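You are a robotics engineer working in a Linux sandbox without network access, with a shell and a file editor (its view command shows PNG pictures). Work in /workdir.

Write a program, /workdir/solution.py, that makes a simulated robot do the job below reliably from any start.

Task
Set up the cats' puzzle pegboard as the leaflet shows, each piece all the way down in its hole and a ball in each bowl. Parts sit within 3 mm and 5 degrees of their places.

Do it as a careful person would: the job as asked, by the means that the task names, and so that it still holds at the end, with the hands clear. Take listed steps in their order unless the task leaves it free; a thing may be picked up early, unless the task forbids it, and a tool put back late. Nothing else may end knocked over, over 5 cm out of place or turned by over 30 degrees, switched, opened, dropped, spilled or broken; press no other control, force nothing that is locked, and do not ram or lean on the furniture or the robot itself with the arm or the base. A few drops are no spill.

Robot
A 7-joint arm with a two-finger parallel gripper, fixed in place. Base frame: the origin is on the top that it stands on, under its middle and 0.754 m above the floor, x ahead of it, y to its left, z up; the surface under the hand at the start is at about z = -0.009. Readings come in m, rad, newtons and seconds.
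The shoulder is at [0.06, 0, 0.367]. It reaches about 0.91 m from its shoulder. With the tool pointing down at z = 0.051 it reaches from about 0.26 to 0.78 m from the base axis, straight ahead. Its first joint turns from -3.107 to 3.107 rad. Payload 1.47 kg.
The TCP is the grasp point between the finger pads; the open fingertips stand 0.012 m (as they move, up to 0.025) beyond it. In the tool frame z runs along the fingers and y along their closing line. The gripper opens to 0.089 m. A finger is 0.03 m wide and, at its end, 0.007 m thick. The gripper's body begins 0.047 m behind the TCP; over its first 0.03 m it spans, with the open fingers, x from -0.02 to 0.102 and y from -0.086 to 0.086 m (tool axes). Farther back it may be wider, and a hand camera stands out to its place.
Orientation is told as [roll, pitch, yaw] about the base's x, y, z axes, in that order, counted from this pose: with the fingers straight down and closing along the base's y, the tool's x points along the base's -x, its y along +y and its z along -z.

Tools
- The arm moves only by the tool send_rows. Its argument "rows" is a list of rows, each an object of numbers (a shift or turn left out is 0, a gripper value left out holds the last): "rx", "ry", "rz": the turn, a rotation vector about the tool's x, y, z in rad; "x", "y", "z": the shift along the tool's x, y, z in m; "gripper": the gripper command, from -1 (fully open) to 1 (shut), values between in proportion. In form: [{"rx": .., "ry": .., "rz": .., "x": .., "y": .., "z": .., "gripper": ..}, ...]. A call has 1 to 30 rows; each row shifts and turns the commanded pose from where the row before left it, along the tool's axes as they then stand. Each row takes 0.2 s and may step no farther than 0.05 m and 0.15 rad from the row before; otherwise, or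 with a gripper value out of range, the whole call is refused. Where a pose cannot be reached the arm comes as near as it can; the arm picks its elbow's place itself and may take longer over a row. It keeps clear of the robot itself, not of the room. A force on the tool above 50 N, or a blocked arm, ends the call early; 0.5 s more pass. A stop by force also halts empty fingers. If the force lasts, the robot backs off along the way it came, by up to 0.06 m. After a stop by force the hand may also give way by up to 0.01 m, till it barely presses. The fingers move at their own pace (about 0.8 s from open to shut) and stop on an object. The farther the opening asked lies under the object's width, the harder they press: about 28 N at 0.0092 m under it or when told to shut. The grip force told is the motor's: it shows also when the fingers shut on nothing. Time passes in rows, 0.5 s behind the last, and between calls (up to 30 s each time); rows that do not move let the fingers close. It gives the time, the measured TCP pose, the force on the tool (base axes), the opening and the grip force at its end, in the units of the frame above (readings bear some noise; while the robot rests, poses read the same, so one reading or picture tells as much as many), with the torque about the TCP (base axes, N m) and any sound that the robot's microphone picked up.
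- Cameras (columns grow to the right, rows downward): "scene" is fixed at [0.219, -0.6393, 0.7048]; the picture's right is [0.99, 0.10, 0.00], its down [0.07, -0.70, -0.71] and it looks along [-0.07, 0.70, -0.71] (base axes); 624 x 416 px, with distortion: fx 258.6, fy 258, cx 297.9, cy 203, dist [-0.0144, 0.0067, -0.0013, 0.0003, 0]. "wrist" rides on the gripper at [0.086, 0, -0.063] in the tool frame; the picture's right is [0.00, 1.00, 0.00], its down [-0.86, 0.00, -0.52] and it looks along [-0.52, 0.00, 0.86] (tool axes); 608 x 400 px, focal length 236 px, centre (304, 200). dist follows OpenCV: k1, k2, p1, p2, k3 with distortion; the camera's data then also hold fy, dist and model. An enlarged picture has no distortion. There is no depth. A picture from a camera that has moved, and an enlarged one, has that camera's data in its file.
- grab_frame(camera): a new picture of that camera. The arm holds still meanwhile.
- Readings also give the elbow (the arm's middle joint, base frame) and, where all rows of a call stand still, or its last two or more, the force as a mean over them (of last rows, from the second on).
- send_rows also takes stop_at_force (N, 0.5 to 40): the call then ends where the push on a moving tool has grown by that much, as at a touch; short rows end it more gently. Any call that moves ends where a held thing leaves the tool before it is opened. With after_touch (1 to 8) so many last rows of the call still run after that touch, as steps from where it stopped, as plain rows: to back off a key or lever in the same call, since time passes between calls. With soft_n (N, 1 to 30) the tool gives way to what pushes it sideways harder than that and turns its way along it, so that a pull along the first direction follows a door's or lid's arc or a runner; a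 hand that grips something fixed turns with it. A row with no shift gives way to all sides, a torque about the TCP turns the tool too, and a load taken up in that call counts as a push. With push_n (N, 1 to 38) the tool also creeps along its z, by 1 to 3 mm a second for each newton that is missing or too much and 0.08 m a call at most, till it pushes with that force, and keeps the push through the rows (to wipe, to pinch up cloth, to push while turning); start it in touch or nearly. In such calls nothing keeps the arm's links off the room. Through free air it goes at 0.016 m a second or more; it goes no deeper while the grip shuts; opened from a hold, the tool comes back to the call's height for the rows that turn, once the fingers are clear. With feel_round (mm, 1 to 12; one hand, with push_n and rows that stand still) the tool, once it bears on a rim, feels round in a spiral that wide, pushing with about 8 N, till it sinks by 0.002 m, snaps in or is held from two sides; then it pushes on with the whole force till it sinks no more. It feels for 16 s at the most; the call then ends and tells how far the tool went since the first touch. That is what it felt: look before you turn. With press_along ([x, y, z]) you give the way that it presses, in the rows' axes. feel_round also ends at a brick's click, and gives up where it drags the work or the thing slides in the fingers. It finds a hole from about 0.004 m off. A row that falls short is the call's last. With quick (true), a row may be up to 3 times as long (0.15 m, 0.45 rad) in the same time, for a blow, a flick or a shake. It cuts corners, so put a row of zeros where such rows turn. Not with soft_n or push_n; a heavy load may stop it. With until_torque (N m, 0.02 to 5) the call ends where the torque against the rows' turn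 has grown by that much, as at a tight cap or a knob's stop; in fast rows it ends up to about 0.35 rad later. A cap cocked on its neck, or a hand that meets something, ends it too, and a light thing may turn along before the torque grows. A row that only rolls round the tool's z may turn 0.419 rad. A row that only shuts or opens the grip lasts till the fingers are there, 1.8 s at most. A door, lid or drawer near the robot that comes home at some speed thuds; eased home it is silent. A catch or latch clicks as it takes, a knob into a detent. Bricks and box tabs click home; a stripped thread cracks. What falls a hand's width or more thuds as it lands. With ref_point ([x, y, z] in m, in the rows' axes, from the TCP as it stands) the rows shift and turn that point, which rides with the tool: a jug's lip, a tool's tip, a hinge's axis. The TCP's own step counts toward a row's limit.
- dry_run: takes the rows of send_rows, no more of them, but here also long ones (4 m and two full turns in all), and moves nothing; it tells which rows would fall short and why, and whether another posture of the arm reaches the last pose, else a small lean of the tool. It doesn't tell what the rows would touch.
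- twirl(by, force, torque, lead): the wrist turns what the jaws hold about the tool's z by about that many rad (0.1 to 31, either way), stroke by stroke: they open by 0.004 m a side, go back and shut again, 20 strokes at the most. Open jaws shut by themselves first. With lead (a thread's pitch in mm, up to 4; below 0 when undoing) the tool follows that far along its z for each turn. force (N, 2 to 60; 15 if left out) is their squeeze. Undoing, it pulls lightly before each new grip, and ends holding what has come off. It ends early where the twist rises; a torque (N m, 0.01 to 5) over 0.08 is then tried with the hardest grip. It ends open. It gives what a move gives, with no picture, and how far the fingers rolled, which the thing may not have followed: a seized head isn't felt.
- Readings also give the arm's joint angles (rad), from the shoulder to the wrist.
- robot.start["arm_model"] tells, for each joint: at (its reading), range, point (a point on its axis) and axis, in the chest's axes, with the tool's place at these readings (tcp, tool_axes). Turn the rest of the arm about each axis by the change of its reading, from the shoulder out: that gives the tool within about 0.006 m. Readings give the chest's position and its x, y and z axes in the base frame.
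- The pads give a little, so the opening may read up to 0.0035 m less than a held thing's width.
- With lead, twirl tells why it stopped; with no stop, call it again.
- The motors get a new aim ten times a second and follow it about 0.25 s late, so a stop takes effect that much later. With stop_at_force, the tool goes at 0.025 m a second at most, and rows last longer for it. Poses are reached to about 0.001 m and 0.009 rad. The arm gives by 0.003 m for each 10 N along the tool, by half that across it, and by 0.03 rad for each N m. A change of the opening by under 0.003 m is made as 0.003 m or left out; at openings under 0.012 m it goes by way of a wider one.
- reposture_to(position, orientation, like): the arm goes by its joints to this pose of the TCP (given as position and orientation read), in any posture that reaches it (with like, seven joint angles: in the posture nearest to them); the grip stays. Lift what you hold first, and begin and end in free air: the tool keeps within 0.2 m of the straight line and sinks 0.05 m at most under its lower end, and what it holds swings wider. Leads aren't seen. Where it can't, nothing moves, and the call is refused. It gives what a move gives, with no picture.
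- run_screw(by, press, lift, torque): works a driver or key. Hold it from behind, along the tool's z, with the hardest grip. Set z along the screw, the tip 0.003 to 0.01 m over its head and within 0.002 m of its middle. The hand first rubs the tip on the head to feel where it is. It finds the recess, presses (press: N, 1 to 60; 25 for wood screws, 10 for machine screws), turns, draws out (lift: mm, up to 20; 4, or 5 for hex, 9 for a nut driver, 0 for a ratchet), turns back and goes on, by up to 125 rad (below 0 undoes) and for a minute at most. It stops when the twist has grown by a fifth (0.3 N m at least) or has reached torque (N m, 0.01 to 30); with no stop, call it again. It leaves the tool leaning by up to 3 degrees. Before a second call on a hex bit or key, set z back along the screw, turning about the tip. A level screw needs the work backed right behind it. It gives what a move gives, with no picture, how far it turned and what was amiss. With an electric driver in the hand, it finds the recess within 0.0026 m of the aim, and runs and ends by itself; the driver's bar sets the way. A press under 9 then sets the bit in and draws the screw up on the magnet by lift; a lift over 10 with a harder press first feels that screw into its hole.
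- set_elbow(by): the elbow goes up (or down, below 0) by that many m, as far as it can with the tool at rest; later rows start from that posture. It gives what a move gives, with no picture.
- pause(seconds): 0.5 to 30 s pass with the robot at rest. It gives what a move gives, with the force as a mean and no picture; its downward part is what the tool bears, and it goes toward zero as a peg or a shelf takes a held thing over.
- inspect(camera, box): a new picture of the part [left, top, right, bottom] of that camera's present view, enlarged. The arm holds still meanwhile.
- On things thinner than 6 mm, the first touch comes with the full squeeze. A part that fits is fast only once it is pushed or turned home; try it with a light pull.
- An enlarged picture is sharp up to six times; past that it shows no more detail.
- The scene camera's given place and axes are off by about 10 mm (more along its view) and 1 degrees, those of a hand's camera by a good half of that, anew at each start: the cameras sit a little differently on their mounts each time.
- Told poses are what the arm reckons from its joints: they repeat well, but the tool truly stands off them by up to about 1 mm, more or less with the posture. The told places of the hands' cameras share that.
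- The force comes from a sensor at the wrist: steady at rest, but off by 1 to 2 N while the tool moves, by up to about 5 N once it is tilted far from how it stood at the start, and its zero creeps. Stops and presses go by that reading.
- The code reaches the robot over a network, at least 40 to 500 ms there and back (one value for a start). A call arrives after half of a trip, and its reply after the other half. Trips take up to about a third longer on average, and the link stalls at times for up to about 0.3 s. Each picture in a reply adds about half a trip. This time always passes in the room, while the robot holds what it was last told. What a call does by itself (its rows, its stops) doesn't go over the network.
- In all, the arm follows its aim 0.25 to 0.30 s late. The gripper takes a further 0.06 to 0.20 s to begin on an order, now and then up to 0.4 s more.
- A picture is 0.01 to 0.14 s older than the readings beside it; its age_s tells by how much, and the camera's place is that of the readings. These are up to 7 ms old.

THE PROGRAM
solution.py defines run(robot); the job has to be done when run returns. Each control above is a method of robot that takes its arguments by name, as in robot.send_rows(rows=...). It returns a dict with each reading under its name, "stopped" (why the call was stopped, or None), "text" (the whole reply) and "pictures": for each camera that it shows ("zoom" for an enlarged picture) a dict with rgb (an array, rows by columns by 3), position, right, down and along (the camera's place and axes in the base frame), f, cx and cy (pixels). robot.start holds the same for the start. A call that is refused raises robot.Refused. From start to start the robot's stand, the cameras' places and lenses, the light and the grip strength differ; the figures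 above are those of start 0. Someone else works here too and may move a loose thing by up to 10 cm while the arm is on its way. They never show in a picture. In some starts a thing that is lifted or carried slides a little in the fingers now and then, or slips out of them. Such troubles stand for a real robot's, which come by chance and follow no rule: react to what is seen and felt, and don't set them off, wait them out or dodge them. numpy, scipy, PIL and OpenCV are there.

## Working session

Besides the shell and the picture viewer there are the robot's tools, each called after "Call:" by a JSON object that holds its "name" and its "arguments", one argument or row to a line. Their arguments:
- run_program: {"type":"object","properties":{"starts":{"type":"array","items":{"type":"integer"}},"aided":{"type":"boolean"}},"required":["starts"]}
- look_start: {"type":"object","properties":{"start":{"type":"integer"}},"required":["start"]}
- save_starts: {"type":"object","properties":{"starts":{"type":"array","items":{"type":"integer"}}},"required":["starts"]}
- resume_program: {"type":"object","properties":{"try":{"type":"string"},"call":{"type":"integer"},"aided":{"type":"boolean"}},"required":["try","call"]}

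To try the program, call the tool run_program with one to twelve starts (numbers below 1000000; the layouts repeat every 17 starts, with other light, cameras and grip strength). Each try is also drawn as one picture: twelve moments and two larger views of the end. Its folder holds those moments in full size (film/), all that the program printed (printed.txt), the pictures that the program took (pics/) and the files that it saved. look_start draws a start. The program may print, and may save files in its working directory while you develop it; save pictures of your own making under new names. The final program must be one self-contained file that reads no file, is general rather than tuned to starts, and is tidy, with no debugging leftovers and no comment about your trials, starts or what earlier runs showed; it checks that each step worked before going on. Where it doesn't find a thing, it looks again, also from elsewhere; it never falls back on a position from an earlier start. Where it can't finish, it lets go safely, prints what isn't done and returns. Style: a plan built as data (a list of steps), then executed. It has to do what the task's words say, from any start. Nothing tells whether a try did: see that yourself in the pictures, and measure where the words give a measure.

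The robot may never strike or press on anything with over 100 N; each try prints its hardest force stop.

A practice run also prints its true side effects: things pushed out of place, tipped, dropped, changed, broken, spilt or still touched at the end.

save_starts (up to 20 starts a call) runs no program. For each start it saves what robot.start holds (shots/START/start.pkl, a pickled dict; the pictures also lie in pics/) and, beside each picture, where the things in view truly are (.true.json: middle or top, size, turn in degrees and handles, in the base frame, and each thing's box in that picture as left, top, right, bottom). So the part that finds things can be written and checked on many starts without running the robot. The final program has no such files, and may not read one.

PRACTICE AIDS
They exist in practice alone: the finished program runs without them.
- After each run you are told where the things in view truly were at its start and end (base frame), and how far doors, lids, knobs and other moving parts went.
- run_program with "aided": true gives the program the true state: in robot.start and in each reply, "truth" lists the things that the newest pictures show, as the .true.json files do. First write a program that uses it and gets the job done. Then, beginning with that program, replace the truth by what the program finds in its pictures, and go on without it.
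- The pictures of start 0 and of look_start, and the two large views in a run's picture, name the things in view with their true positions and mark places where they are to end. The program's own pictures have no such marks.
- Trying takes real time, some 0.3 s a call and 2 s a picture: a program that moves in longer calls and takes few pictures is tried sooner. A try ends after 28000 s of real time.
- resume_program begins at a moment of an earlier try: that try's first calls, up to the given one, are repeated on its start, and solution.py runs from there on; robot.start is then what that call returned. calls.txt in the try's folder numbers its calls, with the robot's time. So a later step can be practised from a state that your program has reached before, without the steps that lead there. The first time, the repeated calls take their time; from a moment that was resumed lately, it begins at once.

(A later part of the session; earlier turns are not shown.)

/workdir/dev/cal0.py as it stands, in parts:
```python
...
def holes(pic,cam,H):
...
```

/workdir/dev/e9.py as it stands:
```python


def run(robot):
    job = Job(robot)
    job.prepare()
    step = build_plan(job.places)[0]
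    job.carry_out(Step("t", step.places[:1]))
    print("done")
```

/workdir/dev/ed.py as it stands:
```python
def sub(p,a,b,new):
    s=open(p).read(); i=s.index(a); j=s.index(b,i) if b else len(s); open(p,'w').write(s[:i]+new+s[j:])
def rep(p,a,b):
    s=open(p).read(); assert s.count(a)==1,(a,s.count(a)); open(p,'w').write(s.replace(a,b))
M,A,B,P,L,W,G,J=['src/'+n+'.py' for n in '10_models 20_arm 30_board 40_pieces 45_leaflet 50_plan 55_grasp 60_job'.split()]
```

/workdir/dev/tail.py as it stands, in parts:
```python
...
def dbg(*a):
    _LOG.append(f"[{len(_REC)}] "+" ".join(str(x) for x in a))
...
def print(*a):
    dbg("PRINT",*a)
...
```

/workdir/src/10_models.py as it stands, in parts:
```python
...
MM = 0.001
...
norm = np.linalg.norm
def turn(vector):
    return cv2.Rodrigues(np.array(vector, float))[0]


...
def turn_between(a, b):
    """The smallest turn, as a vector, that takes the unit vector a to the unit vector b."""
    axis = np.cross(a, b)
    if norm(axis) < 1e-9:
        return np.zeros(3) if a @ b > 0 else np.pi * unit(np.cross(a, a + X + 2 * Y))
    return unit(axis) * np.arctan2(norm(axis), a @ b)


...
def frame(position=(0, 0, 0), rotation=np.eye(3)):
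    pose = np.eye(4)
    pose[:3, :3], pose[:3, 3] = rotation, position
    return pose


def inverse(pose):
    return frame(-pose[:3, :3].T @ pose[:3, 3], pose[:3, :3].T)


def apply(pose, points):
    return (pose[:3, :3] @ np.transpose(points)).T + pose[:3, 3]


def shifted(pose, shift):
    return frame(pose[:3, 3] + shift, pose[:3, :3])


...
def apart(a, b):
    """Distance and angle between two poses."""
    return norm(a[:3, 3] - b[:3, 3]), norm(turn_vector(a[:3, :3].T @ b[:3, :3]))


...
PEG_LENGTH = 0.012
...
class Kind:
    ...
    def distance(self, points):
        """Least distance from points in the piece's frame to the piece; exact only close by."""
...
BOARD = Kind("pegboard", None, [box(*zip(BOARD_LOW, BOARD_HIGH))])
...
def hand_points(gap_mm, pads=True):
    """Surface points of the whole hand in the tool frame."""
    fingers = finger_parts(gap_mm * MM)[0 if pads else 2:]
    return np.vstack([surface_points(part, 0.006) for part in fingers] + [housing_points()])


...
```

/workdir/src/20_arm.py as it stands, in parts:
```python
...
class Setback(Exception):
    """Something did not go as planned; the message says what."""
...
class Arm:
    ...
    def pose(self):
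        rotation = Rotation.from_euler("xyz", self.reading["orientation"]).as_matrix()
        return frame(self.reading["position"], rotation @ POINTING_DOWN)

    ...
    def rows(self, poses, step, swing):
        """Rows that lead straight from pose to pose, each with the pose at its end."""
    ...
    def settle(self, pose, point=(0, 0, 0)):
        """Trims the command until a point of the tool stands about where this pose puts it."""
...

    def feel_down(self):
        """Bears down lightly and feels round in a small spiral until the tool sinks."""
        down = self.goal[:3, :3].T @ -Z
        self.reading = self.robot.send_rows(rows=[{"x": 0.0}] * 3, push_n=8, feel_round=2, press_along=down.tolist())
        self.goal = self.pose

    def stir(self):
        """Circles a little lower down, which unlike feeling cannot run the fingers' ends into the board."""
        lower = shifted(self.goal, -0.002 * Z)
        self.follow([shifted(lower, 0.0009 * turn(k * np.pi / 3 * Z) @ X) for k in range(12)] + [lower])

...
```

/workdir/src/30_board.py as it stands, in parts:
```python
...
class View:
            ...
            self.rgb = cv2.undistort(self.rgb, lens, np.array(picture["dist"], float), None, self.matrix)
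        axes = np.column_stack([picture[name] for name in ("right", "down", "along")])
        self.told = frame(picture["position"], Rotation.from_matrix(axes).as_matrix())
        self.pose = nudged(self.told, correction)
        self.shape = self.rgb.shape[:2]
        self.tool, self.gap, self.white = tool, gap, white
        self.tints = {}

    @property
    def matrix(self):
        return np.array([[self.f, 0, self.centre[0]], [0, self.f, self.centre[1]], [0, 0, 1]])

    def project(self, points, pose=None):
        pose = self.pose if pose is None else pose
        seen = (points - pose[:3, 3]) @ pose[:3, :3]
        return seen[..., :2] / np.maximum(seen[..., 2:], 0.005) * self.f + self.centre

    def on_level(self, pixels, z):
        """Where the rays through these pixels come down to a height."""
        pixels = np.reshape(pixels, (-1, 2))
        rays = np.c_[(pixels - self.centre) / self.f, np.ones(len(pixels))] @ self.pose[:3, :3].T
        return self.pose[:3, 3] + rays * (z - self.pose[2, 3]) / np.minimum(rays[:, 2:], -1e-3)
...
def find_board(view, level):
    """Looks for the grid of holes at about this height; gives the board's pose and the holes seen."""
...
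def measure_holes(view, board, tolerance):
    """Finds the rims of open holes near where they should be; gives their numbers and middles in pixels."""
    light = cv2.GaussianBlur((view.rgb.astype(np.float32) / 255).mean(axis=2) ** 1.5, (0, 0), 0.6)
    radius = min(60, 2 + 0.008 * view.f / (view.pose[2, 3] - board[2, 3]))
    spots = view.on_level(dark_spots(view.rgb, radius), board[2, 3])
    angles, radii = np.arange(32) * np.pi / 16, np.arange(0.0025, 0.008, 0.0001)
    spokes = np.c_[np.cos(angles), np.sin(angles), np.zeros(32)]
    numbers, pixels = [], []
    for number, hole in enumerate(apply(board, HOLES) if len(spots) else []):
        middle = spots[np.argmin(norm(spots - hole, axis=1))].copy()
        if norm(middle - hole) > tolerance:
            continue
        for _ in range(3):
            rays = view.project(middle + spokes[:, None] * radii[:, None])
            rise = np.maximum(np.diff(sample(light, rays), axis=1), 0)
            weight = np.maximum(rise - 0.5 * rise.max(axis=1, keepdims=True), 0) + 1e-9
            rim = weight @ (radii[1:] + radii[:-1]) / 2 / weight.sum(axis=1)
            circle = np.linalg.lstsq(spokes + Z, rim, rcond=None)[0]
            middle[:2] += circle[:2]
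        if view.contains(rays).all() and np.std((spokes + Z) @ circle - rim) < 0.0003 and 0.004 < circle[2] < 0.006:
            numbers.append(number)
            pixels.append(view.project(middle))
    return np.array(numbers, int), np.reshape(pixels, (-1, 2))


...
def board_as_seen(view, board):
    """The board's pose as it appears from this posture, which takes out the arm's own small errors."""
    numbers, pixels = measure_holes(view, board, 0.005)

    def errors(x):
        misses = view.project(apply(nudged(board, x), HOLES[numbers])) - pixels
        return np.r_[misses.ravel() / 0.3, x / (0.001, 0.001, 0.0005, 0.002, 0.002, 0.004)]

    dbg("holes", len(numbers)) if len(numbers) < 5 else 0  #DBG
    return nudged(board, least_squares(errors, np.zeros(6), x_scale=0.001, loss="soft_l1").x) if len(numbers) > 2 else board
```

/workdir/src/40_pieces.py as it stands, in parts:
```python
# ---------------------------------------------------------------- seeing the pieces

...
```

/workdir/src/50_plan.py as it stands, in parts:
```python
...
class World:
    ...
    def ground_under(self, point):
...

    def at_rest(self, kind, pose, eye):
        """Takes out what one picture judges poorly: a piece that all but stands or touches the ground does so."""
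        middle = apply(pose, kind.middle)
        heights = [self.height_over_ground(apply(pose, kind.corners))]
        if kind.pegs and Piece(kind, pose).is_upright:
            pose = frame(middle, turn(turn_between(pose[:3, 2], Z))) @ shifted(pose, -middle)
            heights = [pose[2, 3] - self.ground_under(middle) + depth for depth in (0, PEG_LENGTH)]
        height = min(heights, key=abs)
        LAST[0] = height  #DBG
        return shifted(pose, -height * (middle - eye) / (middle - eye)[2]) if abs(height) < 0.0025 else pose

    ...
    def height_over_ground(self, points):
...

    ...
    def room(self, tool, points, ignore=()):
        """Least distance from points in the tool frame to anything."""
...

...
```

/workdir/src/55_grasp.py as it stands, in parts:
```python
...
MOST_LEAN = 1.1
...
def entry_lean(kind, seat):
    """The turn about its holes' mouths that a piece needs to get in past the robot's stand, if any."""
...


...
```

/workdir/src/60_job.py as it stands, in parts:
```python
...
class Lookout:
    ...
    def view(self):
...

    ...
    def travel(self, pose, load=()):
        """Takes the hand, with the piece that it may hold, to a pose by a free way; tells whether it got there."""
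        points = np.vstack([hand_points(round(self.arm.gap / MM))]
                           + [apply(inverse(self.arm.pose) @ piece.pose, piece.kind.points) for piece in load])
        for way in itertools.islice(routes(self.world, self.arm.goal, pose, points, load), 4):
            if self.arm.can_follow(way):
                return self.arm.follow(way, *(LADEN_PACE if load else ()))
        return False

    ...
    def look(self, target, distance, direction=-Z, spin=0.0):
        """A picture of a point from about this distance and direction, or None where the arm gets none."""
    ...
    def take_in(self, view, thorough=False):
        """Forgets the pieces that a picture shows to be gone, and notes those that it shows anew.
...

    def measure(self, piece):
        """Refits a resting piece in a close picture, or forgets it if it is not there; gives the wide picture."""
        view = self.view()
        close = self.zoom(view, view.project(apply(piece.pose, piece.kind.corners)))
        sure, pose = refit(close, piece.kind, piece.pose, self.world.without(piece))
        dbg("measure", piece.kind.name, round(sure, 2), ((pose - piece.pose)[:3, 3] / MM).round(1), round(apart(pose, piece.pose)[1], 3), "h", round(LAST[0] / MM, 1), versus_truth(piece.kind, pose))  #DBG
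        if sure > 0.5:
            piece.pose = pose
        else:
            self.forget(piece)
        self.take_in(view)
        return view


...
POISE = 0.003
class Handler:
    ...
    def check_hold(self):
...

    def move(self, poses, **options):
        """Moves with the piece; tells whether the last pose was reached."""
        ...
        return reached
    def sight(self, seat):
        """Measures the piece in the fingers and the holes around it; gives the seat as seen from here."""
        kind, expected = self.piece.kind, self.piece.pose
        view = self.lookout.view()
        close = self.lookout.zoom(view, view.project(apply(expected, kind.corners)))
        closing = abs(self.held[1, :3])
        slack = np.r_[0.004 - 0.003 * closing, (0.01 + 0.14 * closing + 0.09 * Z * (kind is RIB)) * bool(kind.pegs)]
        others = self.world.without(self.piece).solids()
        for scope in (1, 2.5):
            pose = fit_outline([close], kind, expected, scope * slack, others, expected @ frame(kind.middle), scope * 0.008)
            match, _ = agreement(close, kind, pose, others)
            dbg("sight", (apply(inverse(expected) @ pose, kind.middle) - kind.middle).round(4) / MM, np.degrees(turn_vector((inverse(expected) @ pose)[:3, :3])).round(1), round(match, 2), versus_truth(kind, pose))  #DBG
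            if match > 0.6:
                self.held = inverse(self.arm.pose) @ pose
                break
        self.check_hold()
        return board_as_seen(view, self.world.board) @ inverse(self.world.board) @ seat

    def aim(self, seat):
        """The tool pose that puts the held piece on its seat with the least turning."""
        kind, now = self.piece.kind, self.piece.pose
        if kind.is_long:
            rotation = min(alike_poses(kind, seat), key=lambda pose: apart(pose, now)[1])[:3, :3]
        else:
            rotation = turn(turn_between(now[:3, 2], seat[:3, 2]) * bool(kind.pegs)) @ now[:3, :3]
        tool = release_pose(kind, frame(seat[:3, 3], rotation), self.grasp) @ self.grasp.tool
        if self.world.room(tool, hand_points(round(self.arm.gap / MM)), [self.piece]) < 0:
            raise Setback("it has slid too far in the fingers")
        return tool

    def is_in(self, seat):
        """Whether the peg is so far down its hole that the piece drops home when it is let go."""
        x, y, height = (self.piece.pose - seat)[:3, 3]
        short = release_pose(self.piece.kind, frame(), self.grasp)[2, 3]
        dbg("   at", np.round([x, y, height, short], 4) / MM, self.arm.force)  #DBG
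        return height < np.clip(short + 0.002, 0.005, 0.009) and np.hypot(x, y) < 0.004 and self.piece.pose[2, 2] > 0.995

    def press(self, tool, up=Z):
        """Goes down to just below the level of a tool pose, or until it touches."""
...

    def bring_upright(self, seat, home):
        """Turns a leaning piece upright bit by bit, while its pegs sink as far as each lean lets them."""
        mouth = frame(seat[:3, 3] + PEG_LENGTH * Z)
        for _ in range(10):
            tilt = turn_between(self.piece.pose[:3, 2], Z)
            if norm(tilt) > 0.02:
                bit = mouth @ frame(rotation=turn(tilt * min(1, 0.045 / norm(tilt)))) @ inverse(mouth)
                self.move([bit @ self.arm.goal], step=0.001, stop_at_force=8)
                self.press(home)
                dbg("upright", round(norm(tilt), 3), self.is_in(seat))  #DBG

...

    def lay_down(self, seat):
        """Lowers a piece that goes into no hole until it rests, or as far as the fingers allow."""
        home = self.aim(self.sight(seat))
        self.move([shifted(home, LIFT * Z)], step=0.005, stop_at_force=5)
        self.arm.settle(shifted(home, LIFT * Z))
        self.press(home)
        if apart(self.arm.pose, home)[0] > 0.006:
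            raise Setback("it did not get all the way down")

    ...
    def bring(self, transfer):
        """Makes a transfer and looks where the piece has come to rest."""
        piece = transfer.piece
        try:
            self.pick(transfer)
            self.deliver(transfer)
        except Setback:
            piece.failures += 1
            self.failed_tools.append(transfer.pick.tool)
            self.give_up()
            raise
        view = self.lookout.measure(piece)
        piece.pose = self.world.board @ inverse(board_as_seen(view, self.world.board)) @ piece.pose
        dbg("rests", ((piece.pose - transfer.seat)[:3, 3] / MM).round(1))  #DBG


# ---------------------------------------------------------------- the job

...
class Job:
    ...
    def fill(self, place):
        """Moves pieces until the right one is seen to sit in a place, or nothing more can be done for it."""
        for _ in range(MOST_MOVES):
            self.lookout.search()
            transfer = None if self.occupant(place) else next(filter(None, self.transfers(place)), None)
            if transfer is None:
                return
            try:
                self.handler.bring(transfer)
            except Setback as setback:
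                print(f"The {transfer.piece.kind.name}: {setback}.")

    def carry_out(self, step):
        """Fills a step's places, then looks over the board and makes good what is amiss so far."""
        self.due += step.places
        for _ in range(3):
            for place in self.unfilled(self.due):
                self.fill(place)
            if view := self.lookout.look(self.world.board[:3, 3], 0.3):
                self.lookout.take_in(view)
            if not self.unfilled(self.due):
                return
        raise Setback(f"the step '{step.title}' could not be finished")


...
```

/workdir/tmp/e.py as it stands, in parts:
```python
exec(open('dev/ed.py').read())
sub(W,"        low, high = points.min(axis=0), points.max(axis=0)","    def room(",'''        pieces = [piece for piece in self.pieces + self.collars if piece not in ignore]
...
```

View /workdir/runs/017_start68/film.png

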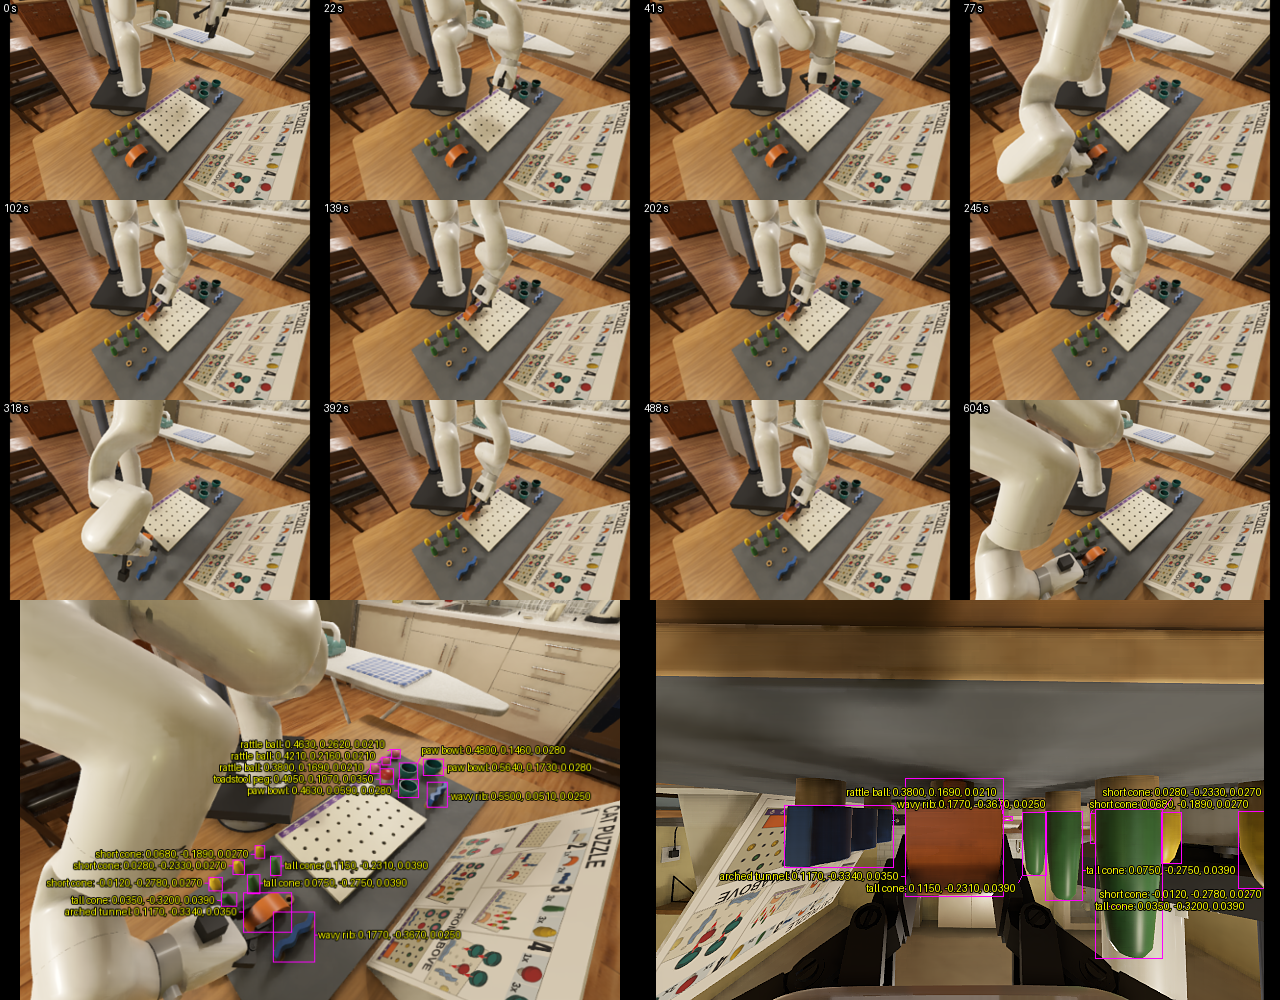

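```bash
cd /workdir && export OMP_NUM_THREADS=1 OPENBLAS_NUM_THREADS=1 && python - <<'E'
exec(open('dev/ed.py').read())
rep(B,'radius = min(60, 2 + 0.008 * view.f / (view.pose[2, 3] - board[2, 3]))','radius = 2 + 0.008 * view.f / max(view.pose[2, 3] - board[2, 3], 0.035)')
rep(B,'numbers, pixels = measure_holes(view, board, 0.005)','numbers, pixels = measure_holes(view, board, 0.012)')
s=open(B).read().rstrip('\n')+'''


def board_anew(view, board):
    """The board's pose in a view of all of it: as it was, unless a shifted or a quite new one fits clearly more holes."""
    seen = board_as_seen(view, board)
    slid = frame((*seen[:2, 3], board[2, 3]), turn(np.arctan2(seen[1, 0], seen[0, 0]) * Z))
    poses = [pose for pose in (board, slid, find_board(view, board[2, 3])[0]) if pose is not None]
    return poses[np.argmax([len(measure_holes(view, pose, 0.0025)[0]) - 2.5 * doubt for doubt, pose in enumerate(poses)])]


'''
open(B,'w').write(s)
sub(A,'    def feel_down(self):','    def stir(self):','''    def bear_down(self, rows, **options):
        self.reading = self.robot.send_rows(rows=rows, press_along=(self.goal[:3, :3].T @ -Z).tolist(), **options)
        self.goal = self.pose

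    def feel_down(self):
        """Bears down lightly and feels round in a small spiral until the tool sinks."""
        self.bear_down([{"x": 0.0}] * 3, push_n=8, feel_round=2)

    def turn_in(self, pose):
        """Bears down lightly while the tool turns slowly to a pose."""
        self.bear_down([row for row, _ in self.rows([pose], 0.003, 0.016)][:30], push_n=6)

''')
rep(J,'''        return board_as_seen(view, self.world.board) @ inverse(self.world.board) @ seat
''','''        on_board = inverse(self.world.board) @ seat
        return board_as_seen(view, self.world.board) @ on_board if BOARD.distance(on_board[None, :3, 3]) < 0.06 else seat
''')
rep(J,'''        if self.world.room(tool, hand_points(round(self.arm.gap / MM)), [self.piece]) < 0:''',
'''        if tool[2, 2] > -np.cos(MOST_LEAN + 0.1) or self.world.room(tool, self.arm.hand, [self.piece]) < 0:''')
rep(A,'''    @property
    def force(self):''','''    @property
    def hand(self):
        return hand_points(round(self.gap / MM))

    @property
    def force(self):''')
s=open(J).read().replace('hand_points(round(self.arm.gap / MM))','self.arm.hand'); open(J,'w').write(s)
rep(J,'np.hypot(x, y) < 0.004','np.hypot(x, y) < 0.008')
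sub(J,'    def bring_upright(self','    def lay_down(self','''    def work_in(self, seat, home):
        """Feels round for the hole and rights a piece that has entered it at a lean; gives the seat as seen then."""
        for _ in range(2):
            if self.world.height_over_ground(apply(home, self.arm.hand)) > 0.003:
                self.arm.feel_down()
                self.check_hold()
            else:
                self.arm.stir()
                self.press(home)
            seen = self.sight(seat)
            tilt, pivot = turn_between(self.piece.pose[:3, 2], Z), frame(apply(self.piece.pose, 0.003 * Z))
            if self.is_in(seen) or norm(tilt) < 0.04 or pivot[2, 3] > seen[2, 3] + PEG_LENGTH + MM:
                break
            self.arm.turn_in(pivot @ frame(rotation=turn(tilt)) @ inverse(pivot) @ self.arm.goal)
            self.check_hold()
            dbg("turned in", round(norm(tilt), 3), self.is_in(seen))  #DBG
        return seen

    def insert(self, seat):
        """Eases the peg down, works it in where it meets the rim, and begins again if it is not seen to be in."""
        seen = self.sight(seat)
        for _ in range(3):
            home, lean = self.aim(seen), entry_lean(self.piece.kind, seen)
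            poised = lean @ shifted(home, (seen[2, 3] + PEG_LENGTH + POISE - (home @ self.held)[2, 3]) * Z)
            self.move([poised], step=0.005, stop_at_force=6)
            self.arm.settle(poised, self.held[:3, 3])
            self.press(lean @ home, lean[:3, 2])
            if not self.is_in(seen):
                seen = self.work_in(seat, home)
            if self.is_in(seen):
                return
            self.move([shifted(poised, POISE * Z)], step=0.004, stop_at_force=12)
        raise Setback("its peg did not find the hole")

''')
sub(J,'        view = self.lookout.measure(piece)\n        piece.pose = self.world.board','# ------------------------------------------------------------'+'---- the job','''        seen = board_as_seen(self.lookout.measure(piece), self.world.board)
        if self.world.is_on_board(piece):
            measured, piece.pose = piece.pose, self.world.board @ inverse(seen) @ piece.pose
            dbg("rests", ((piece.pose - transfer.seat)[:3, 3] / MM).round(1), "board", ((measured - piece.pose)[:3, 3] / MM).round(1))  #DBG
            if apart(measured, piece.pose)[0] > 0.003:
                self.lookout.review()


''')
rep(J,'''    def measure(self, piece):''','''    def review(self):
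        """Looks over the whole board. If it has been moved, so have the pieces on it."""
        world = self.world
        if view := self.look(world.board[:3, 3], 0.3):
            board = board_anew(view, world.board)
            if board is not world.board: dbg("board moved", ((board - world.board)[:3, 3] / MM).round(1), round(apart(board, world.board)[1], 3))  #DBG
            for piece in filter(world.is_on_board, world.pieces):
                piece.pose = board @ inverse(world.board) @ piece.pose
            world.board = board
            self.take_in(view)

    def measure(self, piece):''')
rep(W,'''    def at_rest(self''','''    def is_on_board(self, piece):
        return self.ground_under(piece.middle) > self.mat

    def at_rest(self''')
rep(J,'''            if view := self.lookout.look(self.world.board[:3, 3], 0.3):
                self.lookout.take_in(view)
''','''            self.lookout.review()
''')
rep(J,'''                print(f"The {transfer.piece.kind.name}: {setback}.")
''','''                print(f"The {transfer.piece.kind.name}: {setback}.")
                self.lookout.review()
''')
E
./mk.sh dev/e9.py && python dev/lint.py; cat src/40_pieces.py; sed -n 1,75p src/30_board.py
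```

```text
undefined {} unused []
# ---------------------------------------------------------------- seeing the pieces

def behind(eye, points, solids):
    """Which points are hidden from the eye by these solids, each a pose and the faces of its convex parts."""
    nearer = points + 0.0015 * (eye - points) / norm(eye - points, axis=1, keepdims=True)
    covered = np.zeros(len(points), bool)
    for pose, parts in solids:
        start, ends = apply(inverse(pose), eye), apply(inverse(pose), nearer)
        for planes in parts:
            covered |= pierced(planes, start, ends)
    return covered


def hidden(view, points, others):
    """Which points lie behind the fingers, the robot's stand or other pieces."""
    eye, middle = view.pose[:3, 3], points.mean(axis=0)
    spread = norm(points - middle, axis=1).max()
    solids = [(other.pose, other.kind.planes) for other in others
              if norm(np.cross(other.middle - eye, unit(middle - eye))) < other.kind.size + spread and not other.holds(middle)]
    robot = [(np.eye(4), [faces(box(*zip(PLATE_LOW, PLATE_HIGH)))]), (view.tool, finger_faces(round(view.gap / MM)))]
    return behind(eye, points, solids + robot)


def marks_along(view, line, pose, spacing):
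    """Points of a line (in the piece's frame) evenly spaced in the picture, each with its normal there."""
    sides = np.diff(view.project(apply(pose, line)), axis=0)
    along = np.r_[0, np.cumsum(norm(sides, axis=1))]
    marks = np.arange(spacing / 2, min(along[-1], 3000), spacing)
    sides = sides[np.searchsorted(along, marks) - 1]
    return np.c_[np.transpose([np.interp(marks, along, axis) for axis in line.T]),
                 sides[:, ::-1] * (1, -1) / norm(sides, axis=1, keepdims=True)]


def model_edges(view, kind, pose):
    """Points on a piece's outline and creases, their normals in the picture, and which of them end its colour."""
    spacing = max(1.5, 0.0012 * view.scale_at(apply(pose, kind.middle)))

    def inside(marks, parts, aside):
        pixels = view.project(apply(pose, marks[:, :3])) + np.multiply.outer(aside, marks[:, 3:])
        return sample(view.mask(parts, pose).astype(np.float32), pixels).min(axis=0) > 0.3

    def outline(parts, whole):
        rings = [part[cv2.convexHull(np.float32(view.project(apply(pose, part))), returnPoints=False).ravel()] for part in parts]
        marks = np.vstack([np.zeros((0, 5))] + [marks_along(view, np.r_[line, line[:1]], pose, spacing) for line in rings])
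        return marks[~inside(marks, whole, [2])]

    painted, unpainted = outline(kind.painted, kind.painted), outline(kind.parts[len(kind.painted):], kind.parts)
    creases = np.vstack([np.zeros((0, 5))] + [marks_along(view, line, pose, spacing) for line in kind.creases])
    creases = creases[inside(creases, kind.parts, [-3, 3])]
    creases = creases[~behind(view.pose[:3, 3], apply(pose, creases[:, :3]), [(pose, kind.planes)])]
    marks = np.vstack([painted, unpainted, creases])
    return marks[:, :3], marks[:, 3:], np.arange(len(marks)) < len(painted)


class Edges:
    """The visible edge points of a piece at a pose, each with the edges that the picture shows within reach of it."""

    def __init__(self, view, kind, pose, others, reach):
        self.view, self.scale = view, view.scale_at(apply(pose, kind.middle))
        points, normals, ends_colour = model_edges(view, kind, pose)
        pixels = view.project(apply(pose, points))
        shown = view.contains(pixels, 4)
        if shown.any():
            shown &= ~hidden(view, apply(pose, points), others)
        self.shown = shown.sum() / max(len(shown), 1)
        self.points, self.normals, self.pixels = points[shown], normals[shown], pixels[shown]
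        self.offsets, self.clearness = self.search(kind.colour, ends_colour[shown], max(6, round(reach * self.scale)))

    def search(self, colour, ends_colour, reach):
        """The clearest edges that cross each normal squarely: how far off they lie, and how clear they are."""
        steps = np.arange(-reach - 3, reach + 4)
        lines = self.pixels[:, None] + steps[:, None] * self.normals[:, None]
        xx, xy, yy = sample(self.view.slopes, lines).reshape(-1, len(steps), 2, 3).transpose(3, 2, 0, 1)
        nx, ny = self.normals.T[..., None]
        across = np.maximum(xx * nx ** 2 + 2 * xy * nx * ny + yy * ny ** 2, 1e-6)
        square = np.maximum(across - 3 * (xx + yy - across), 0)[..., 3:-3]
        before, here, after = np.log([across[..., 2:-4], across[..., 3:-3], across[..., 4:-2]])
        offsets = np.hstack(steps[3:-3] + np.clip((after - before) / np.maximum(4 * here - 2 * (before + after), 1e-6), -1, 1))
        tint = sample(self.view.tint(colour), lines)
        suits = np.where(ends_colour[:, None], 0.6 + 0.4 * (tint[:, :-6] - tint[:, 6:]), 0.6)
        clearness = np.hstack((here > before) * (here >= after) * square / (square + 15) * suits * [[[1.0]], [[0.5]]])
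        best = np.argsort(-clearness * (1 - 0.3 * abs(offsets) / reach), axis=1)[:, :8]
        return np.take_along_axis(offsets, best, axis=1) / self.scale, np.take_along_axis(clearness, best, axis=1)

    def travel(self, pose):
        """How far each point goes along its normal when the piece takes this pose."""
        return np.sum((self.view.project(apply(pose, self.points)) - self.pixels) * self.normals, axis=1) / self.scale


def fit_outline(views, kind, pose, slack, others=(), about=None, reach=0.008):
    """Moves a piece onto its edges in the views. Slack is its play along and round the axes of `about`.

    Many guesses are drawn to the edges side by side, under a blur that shrinks; the best one is kept.
    """
    about = frame(apply(pose, kind.middle)) if about is None else about
    slack = np.array(slack, float)

    def moved(x):
        return nudged(about, x * slack) @ inverse(about) @ pose

    x = np.zeros(6)
    for search, scatter in ((reach, 0.8), (reach / 2, 0.3), (0.0015, 0.05)):
        edges = [Edges(view, kind, moved(x), others, search) for view in views]
        offsets, clearness = np.vstack([each.offsets for each in edges]), np.vstack([each.clearness for each in edges])
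        slope = np.vstack([np.transpose([each.travel(moved(x + 1e-3 * step)) / 1e-3 for step in np.eye(6)]) for each in edges])
        finest = max(0.00025, 0.6 / max(each.scale for each in edges))
        guesses = scatter * np.random.default_rng(0).normal(size=(24, 6)) * np.linspace(0, 1.5, 24)[:, None]
        for blur in np.geomspace(max(search / 5, finest), finest, 16):
            votes = clearness * np.exp(-0.5 * ((offsets - (guesses @ slope.T)[..., None]) / blur) ** 2)
            support = votes.sum(axis=2)
            scores = np.log1p(support / 0.15).sum(axis=1) - 2 * np.sum((x + guesses) ** 2, axis=1)
            weights = support / (support + 0.15) / (2 * blur) ** 2
            aims = np.sum(votes * offsets, axis=2) / (support + 1e-12)
            stiffness = slope.T * weights[:, None] @ slope + np.eye(6)
            guesses = np.linalg.solve(stiffness, (weights * aims @ slope - x)[..., None])[..., 0]
        x = x + guesses[np.argmax(scores)]
    return moved(x)


def agreement(view, kind, pose, others=()):
    """The share of a piece's visible edges that the picture confirms, and the share that is visible."""
    edges = Edges(view, kind, pose, others, 0.001)
    confirmed = (edges.clearness > 0.15) & (abs(edges.offsets) < max(0.0005, 1.0 / edges.scale))
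    return confirmed.any(axis=1).sum() / max(len(confirmed), 8), edges.shown


def cover(view, kind, pose, others=()):
    """The share of a piece's visible body that has its colour, and the share that is visible."""
    points = apply(pose, kind.core)
    pixels = view.project(points)
    shown = view.contains(pixels) & ~hidden(view, points, others)
    return sample(view.filled(kind.colour), pixels[shown]).sum() / max(shown.sum(), 1), shown.mean()


def best_overlap(view, kind, evidence, pixel, poses):
    """Slides a piece, lying in each of these poses, over the evidence near a pixel; gives the best poses first."""
    found = []
    for pose in poses:
        middle = apply(pose, kind.middle)
        aim = view.on_level(pixel, middle[2])[0]
        mask = view.mask(kind.painted, shifted(pose, aim - middle))
        x, y, width, height = cv2.boundingRect(mask.astype(np.uint8))
        if width * height > 12:
            rim = int(kind.size * view.scale_at(aim)) + 2
            around = np.pad(evidence, rim)[y:y + height + 2 * rim, x:x + width + 2 * rim]
            scores = cv2.matchTemplate(around, np.float32(mask[y:y + height, x:x + width]), cv2.TM_CCORR)
            _, score, _, corner = cv2.minMaxLoc(scores)
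            found.append((score, shifted(pose, view.on_level(pixel + corner - rim, middle[2])[0] - middle)))
    return [pose for _, pose in sorted(found, key=lambda each: -each[0])]


def quality(view, kind, pose, others):
    """How sure it is that such a piece lies there, from 0 to 1."""
    match, shown = agreement(view, kind, pose, others)
    return match * min(1, cover(view, kind, pose, others)[0] / 0.7) * min(1, shown / 0.6)


def refit(view, kind, pose, world):
    """Fits a resting piece in a close view, from a rough pose; gives the quality and the pose."""
    others = world.solids()
    slack = [0.006] * 3 + [0.15 * bool(kind.pegs)] * 2 + [0.15 * kind.is_long]
    pose = fit_outline([view], kind, pose, slack, others, about=pose @ frame(kind.middle))
    return quality(view, kind, pose, others), world.at_rest(kind, pose, view.pose[:3, 3])


def unexplained(view, kind, world):
    """A map of a kind's colour where no known piece accounts for it, and the pixels amid its patches."""
    evidence = 2 * view.filled(kind.colour) - 1
    for other in world.pieces:
        covered = view.mask(other.kind.painted, other.pose, grow=0.002 * view.scale_at(other.middle) * (other.kind is kind))
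        evidence[covered] = 0 if other.kind is kind else np.maximum(evidence[covered], -0.3)
    evidence[view.mask(finger_parts(view.gap), view.tool, grow=2)] = 0
    _, _, stats, middles = cv2.connectedComponentsWithStats(np.uint8(evidence > 0))
    patches = []
    for area, pixel in zip(stats[1:, 4], middles[1:]):
        spot = view.on_level(pixel, world.mat + 0.02)[0]
        if 0.15 < area / (kind.size * view.scale_at(spot)) ** 2 < 12 and world.is_open_table(spot, view.pose[:3, 3]):
            patches.append(pixel)
    return evidence, sorted(patches, key=lambda pixel: norm(pixel - np.array(view.shape[::-1]) / 2))


def spun(pose, ground, count):
    return [frame(ground * Z, turn(2 * np.pi * k / count * Z)) @ pose for k in range(count)]


def standing_piece(view, kind, world, evidence, pixel):
    """The pose of a piece that stands in its holder on the mat and explains a patch, or None."""
    standing = frame((BALL_RADIUS + MM) * Z * (kind is BALL))
    for pose in best_overlap(view, kind, evidence, pixel, spun(standing, world.mat, 36 if kind.is_long else 1))[:3]:
        pose = fit_outline([view], kind, pose, (0.005, 0.005, 0, 0, 0, 0.15 * kind.is_long), world.solids())
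        if quality(view, kind, pose, world.solids()) > 0.8 and world.ground_under(pose[:3, 3]) == world.mat:
            return pose
    return None


def any_piece(close, kind, world):
    """The pose of the piece amid a close view, however it lies, or None."""
    evidence, patches = unexplained(close, kind, world)
    fits = [(0.65, None)]
    for pixel, rest in itertools.product(patches[:1], [frame(-PEG_LENGTH / 2 * Z)] + kind.rests if kind.pegs else
                                         [frame(BALL_RADIUS * Z), frame(BALL_IN_BOWL * Z)]):
        ground = world.ground_under(close.on_level(pixel, world.mat + 0.03)[0])
        count = 24 if kind.is_long or abs(rest[2, 2]) < 0.99 else 1
        fits += [refit(close, kind, pose, world) for pose in best_overlap(close, kind, evidence, pixel, spun(rest, ground, count))[:4]]
    dbg("any", kind.name, sorted([(round(float(q), 2), round(float(p[2, 2]), 2)) for q, p in fits[1:]])[::-1][:5])  #DBG
    return max(fits, key=lambda fit: fit[0])[1]


# ---------------------------------------------------------------- pictures

class View:
    """A picture with its camera. The correction is the camera's true place relative to the told one."""

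    def __init__(self, picture, correction=np.zeros(6), tool=None, gap=None, white=None):
        self.rgb = np.ascontiguousarray(picture["rgb"])
        self.f = picture["f"]
        self.centre = np.array([picture["cx"], picture["cy"]]) - 0.5
        if np.any(picture.get("dist", 0)):
            lens = np.array([[self.f, 0, self.centre[0]], [0, picture["fy"], self.centre[1]], [0, 0, 1]])
            self.rgb = cv2.undistort(self.rgb, lens, np.array(picture["dist"], float), None, self.matrix)
        axes = np.column_stack([picture[name] for name in ("right", "down", "along")])
        self.told = frame(picture["position"], Rotation.from_matrix(axes).as_matrix())
        self.pose = nudged(self.told, correction)
        self.shape = self.rgb.shape[:2]
        self.tool, self.gap, self.white = tool, gap, white
        self.tints = {}

    @property
    def matrix(self):
        return np.array([[self.f, 0, self.centre[0]], [0, self.f, self.centre[1]], [0, 0, 1]])

    def project(self, points, pose=None):
        pose = self.pose if pose is None else pose
        seen = (points - pose[:3, 3]) @ pose[:3, :3]
        return seen[..., :2] / np.maximum(seen[..., 2:], 0.005) * self.f + self.centre

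    def on_level(self, pixels, z):
        """Where the rays through these pixels come down to a height."""
        pixels = np.reshape(pixels, (-1, 2))
        rays = np.c_[(pixels - self.centre) / self.f, np.ones(len(pixels))] @ self.pose[:3, :3].T
        return self.pose[:3, 3] + rays * (z - self.pose[2, 3]) / np.minimum(rays[:, 2:], -1e-3)

    def contains(self, pixels, border=0):
        return np.all((pixels >= border) & (pixels <= np.array(self.shape[::-1]) - 1 - border), axis=-1)

    def colours_at(self, points):
        return sample(self.rgb.astype(np.float32), self.project(points))

    def scale_at(self, point):
        """Pixels per metre."""
        return self.f / max((point - self.pose[:3, 3]) @ self.pose[:3, 2], 0.02)

    @cached_property
    def hue_and_saturation(self):
        balanced = cv2.GaussianBlur((self.rgb / self.white).astype(np.float32), (0, 0), 0.8)
        hue, saturation, value = cv2.split(cv2.cvtColor(balanced, cv2.COLOR_RGB2HSV))
        return hue, saturation * value / (value + 0.02)

    @cached_property
    def slopes(self):
        """Products of the gradients (xx, xy, yy) of light and of colour, in units of what the picture's grain gives."""
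        image = cv2.GaussianBlur(np.sqrt(self.rgb.astype(np.float32) + 10), (0, 0), 0.9)
        layers = []
        for layer in (image, 16 * image / image.mean(axis=2, keepdims=True)):
            dx, dy = (cv2.Sobel(layer, -1, *order) for order in ((1, 0), (0, 1)))
            xx, xy, yy = (np.sum(a * b, axis=2) for a, b in ((dx, dx), (dx, dy), (dy, dy)))
            layers.append(np.dstack([xx, xy, yy]) / (np.percentile(xx + yy, 30) + 0.02))
        return np.dstack(layers)

    def tint(self, colour):
        """How well each pixel suits a colour, from 0 to 1."""
        if colour not in self.tints:
            hue, saturation = self.hue_and_saturation
            in_hue = 1 - abs((hue - colour.hue + 180) % 360 - 180) / colour.tolerance
            in_saturation = np.minimum(saturation - colour.palest, colour.deepest - saturation)
            self.tints[colour] = np.clip(0.5 + np.minimum(2 * in_hue, 8 * in_saturation), 0, 1)
        return self.tints[colour]

    def filled(self, colour):
        """The patches of a colour, with the glints and shadows inside them closed."""
        patches = cv2.morphologyEx(np.uint8(self.tint(colour) > 0.5), cv2.MORPH_CLOSE, disc(2))
        contours = cv2.findContours(patches, cv2.RETR_EXTERNAL, cv2.CHAIN_APPROX_SIMPLE)[0]
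        return cv2.drawContours(patches, contours, -1, 1, -1).astype(np.float32)
```

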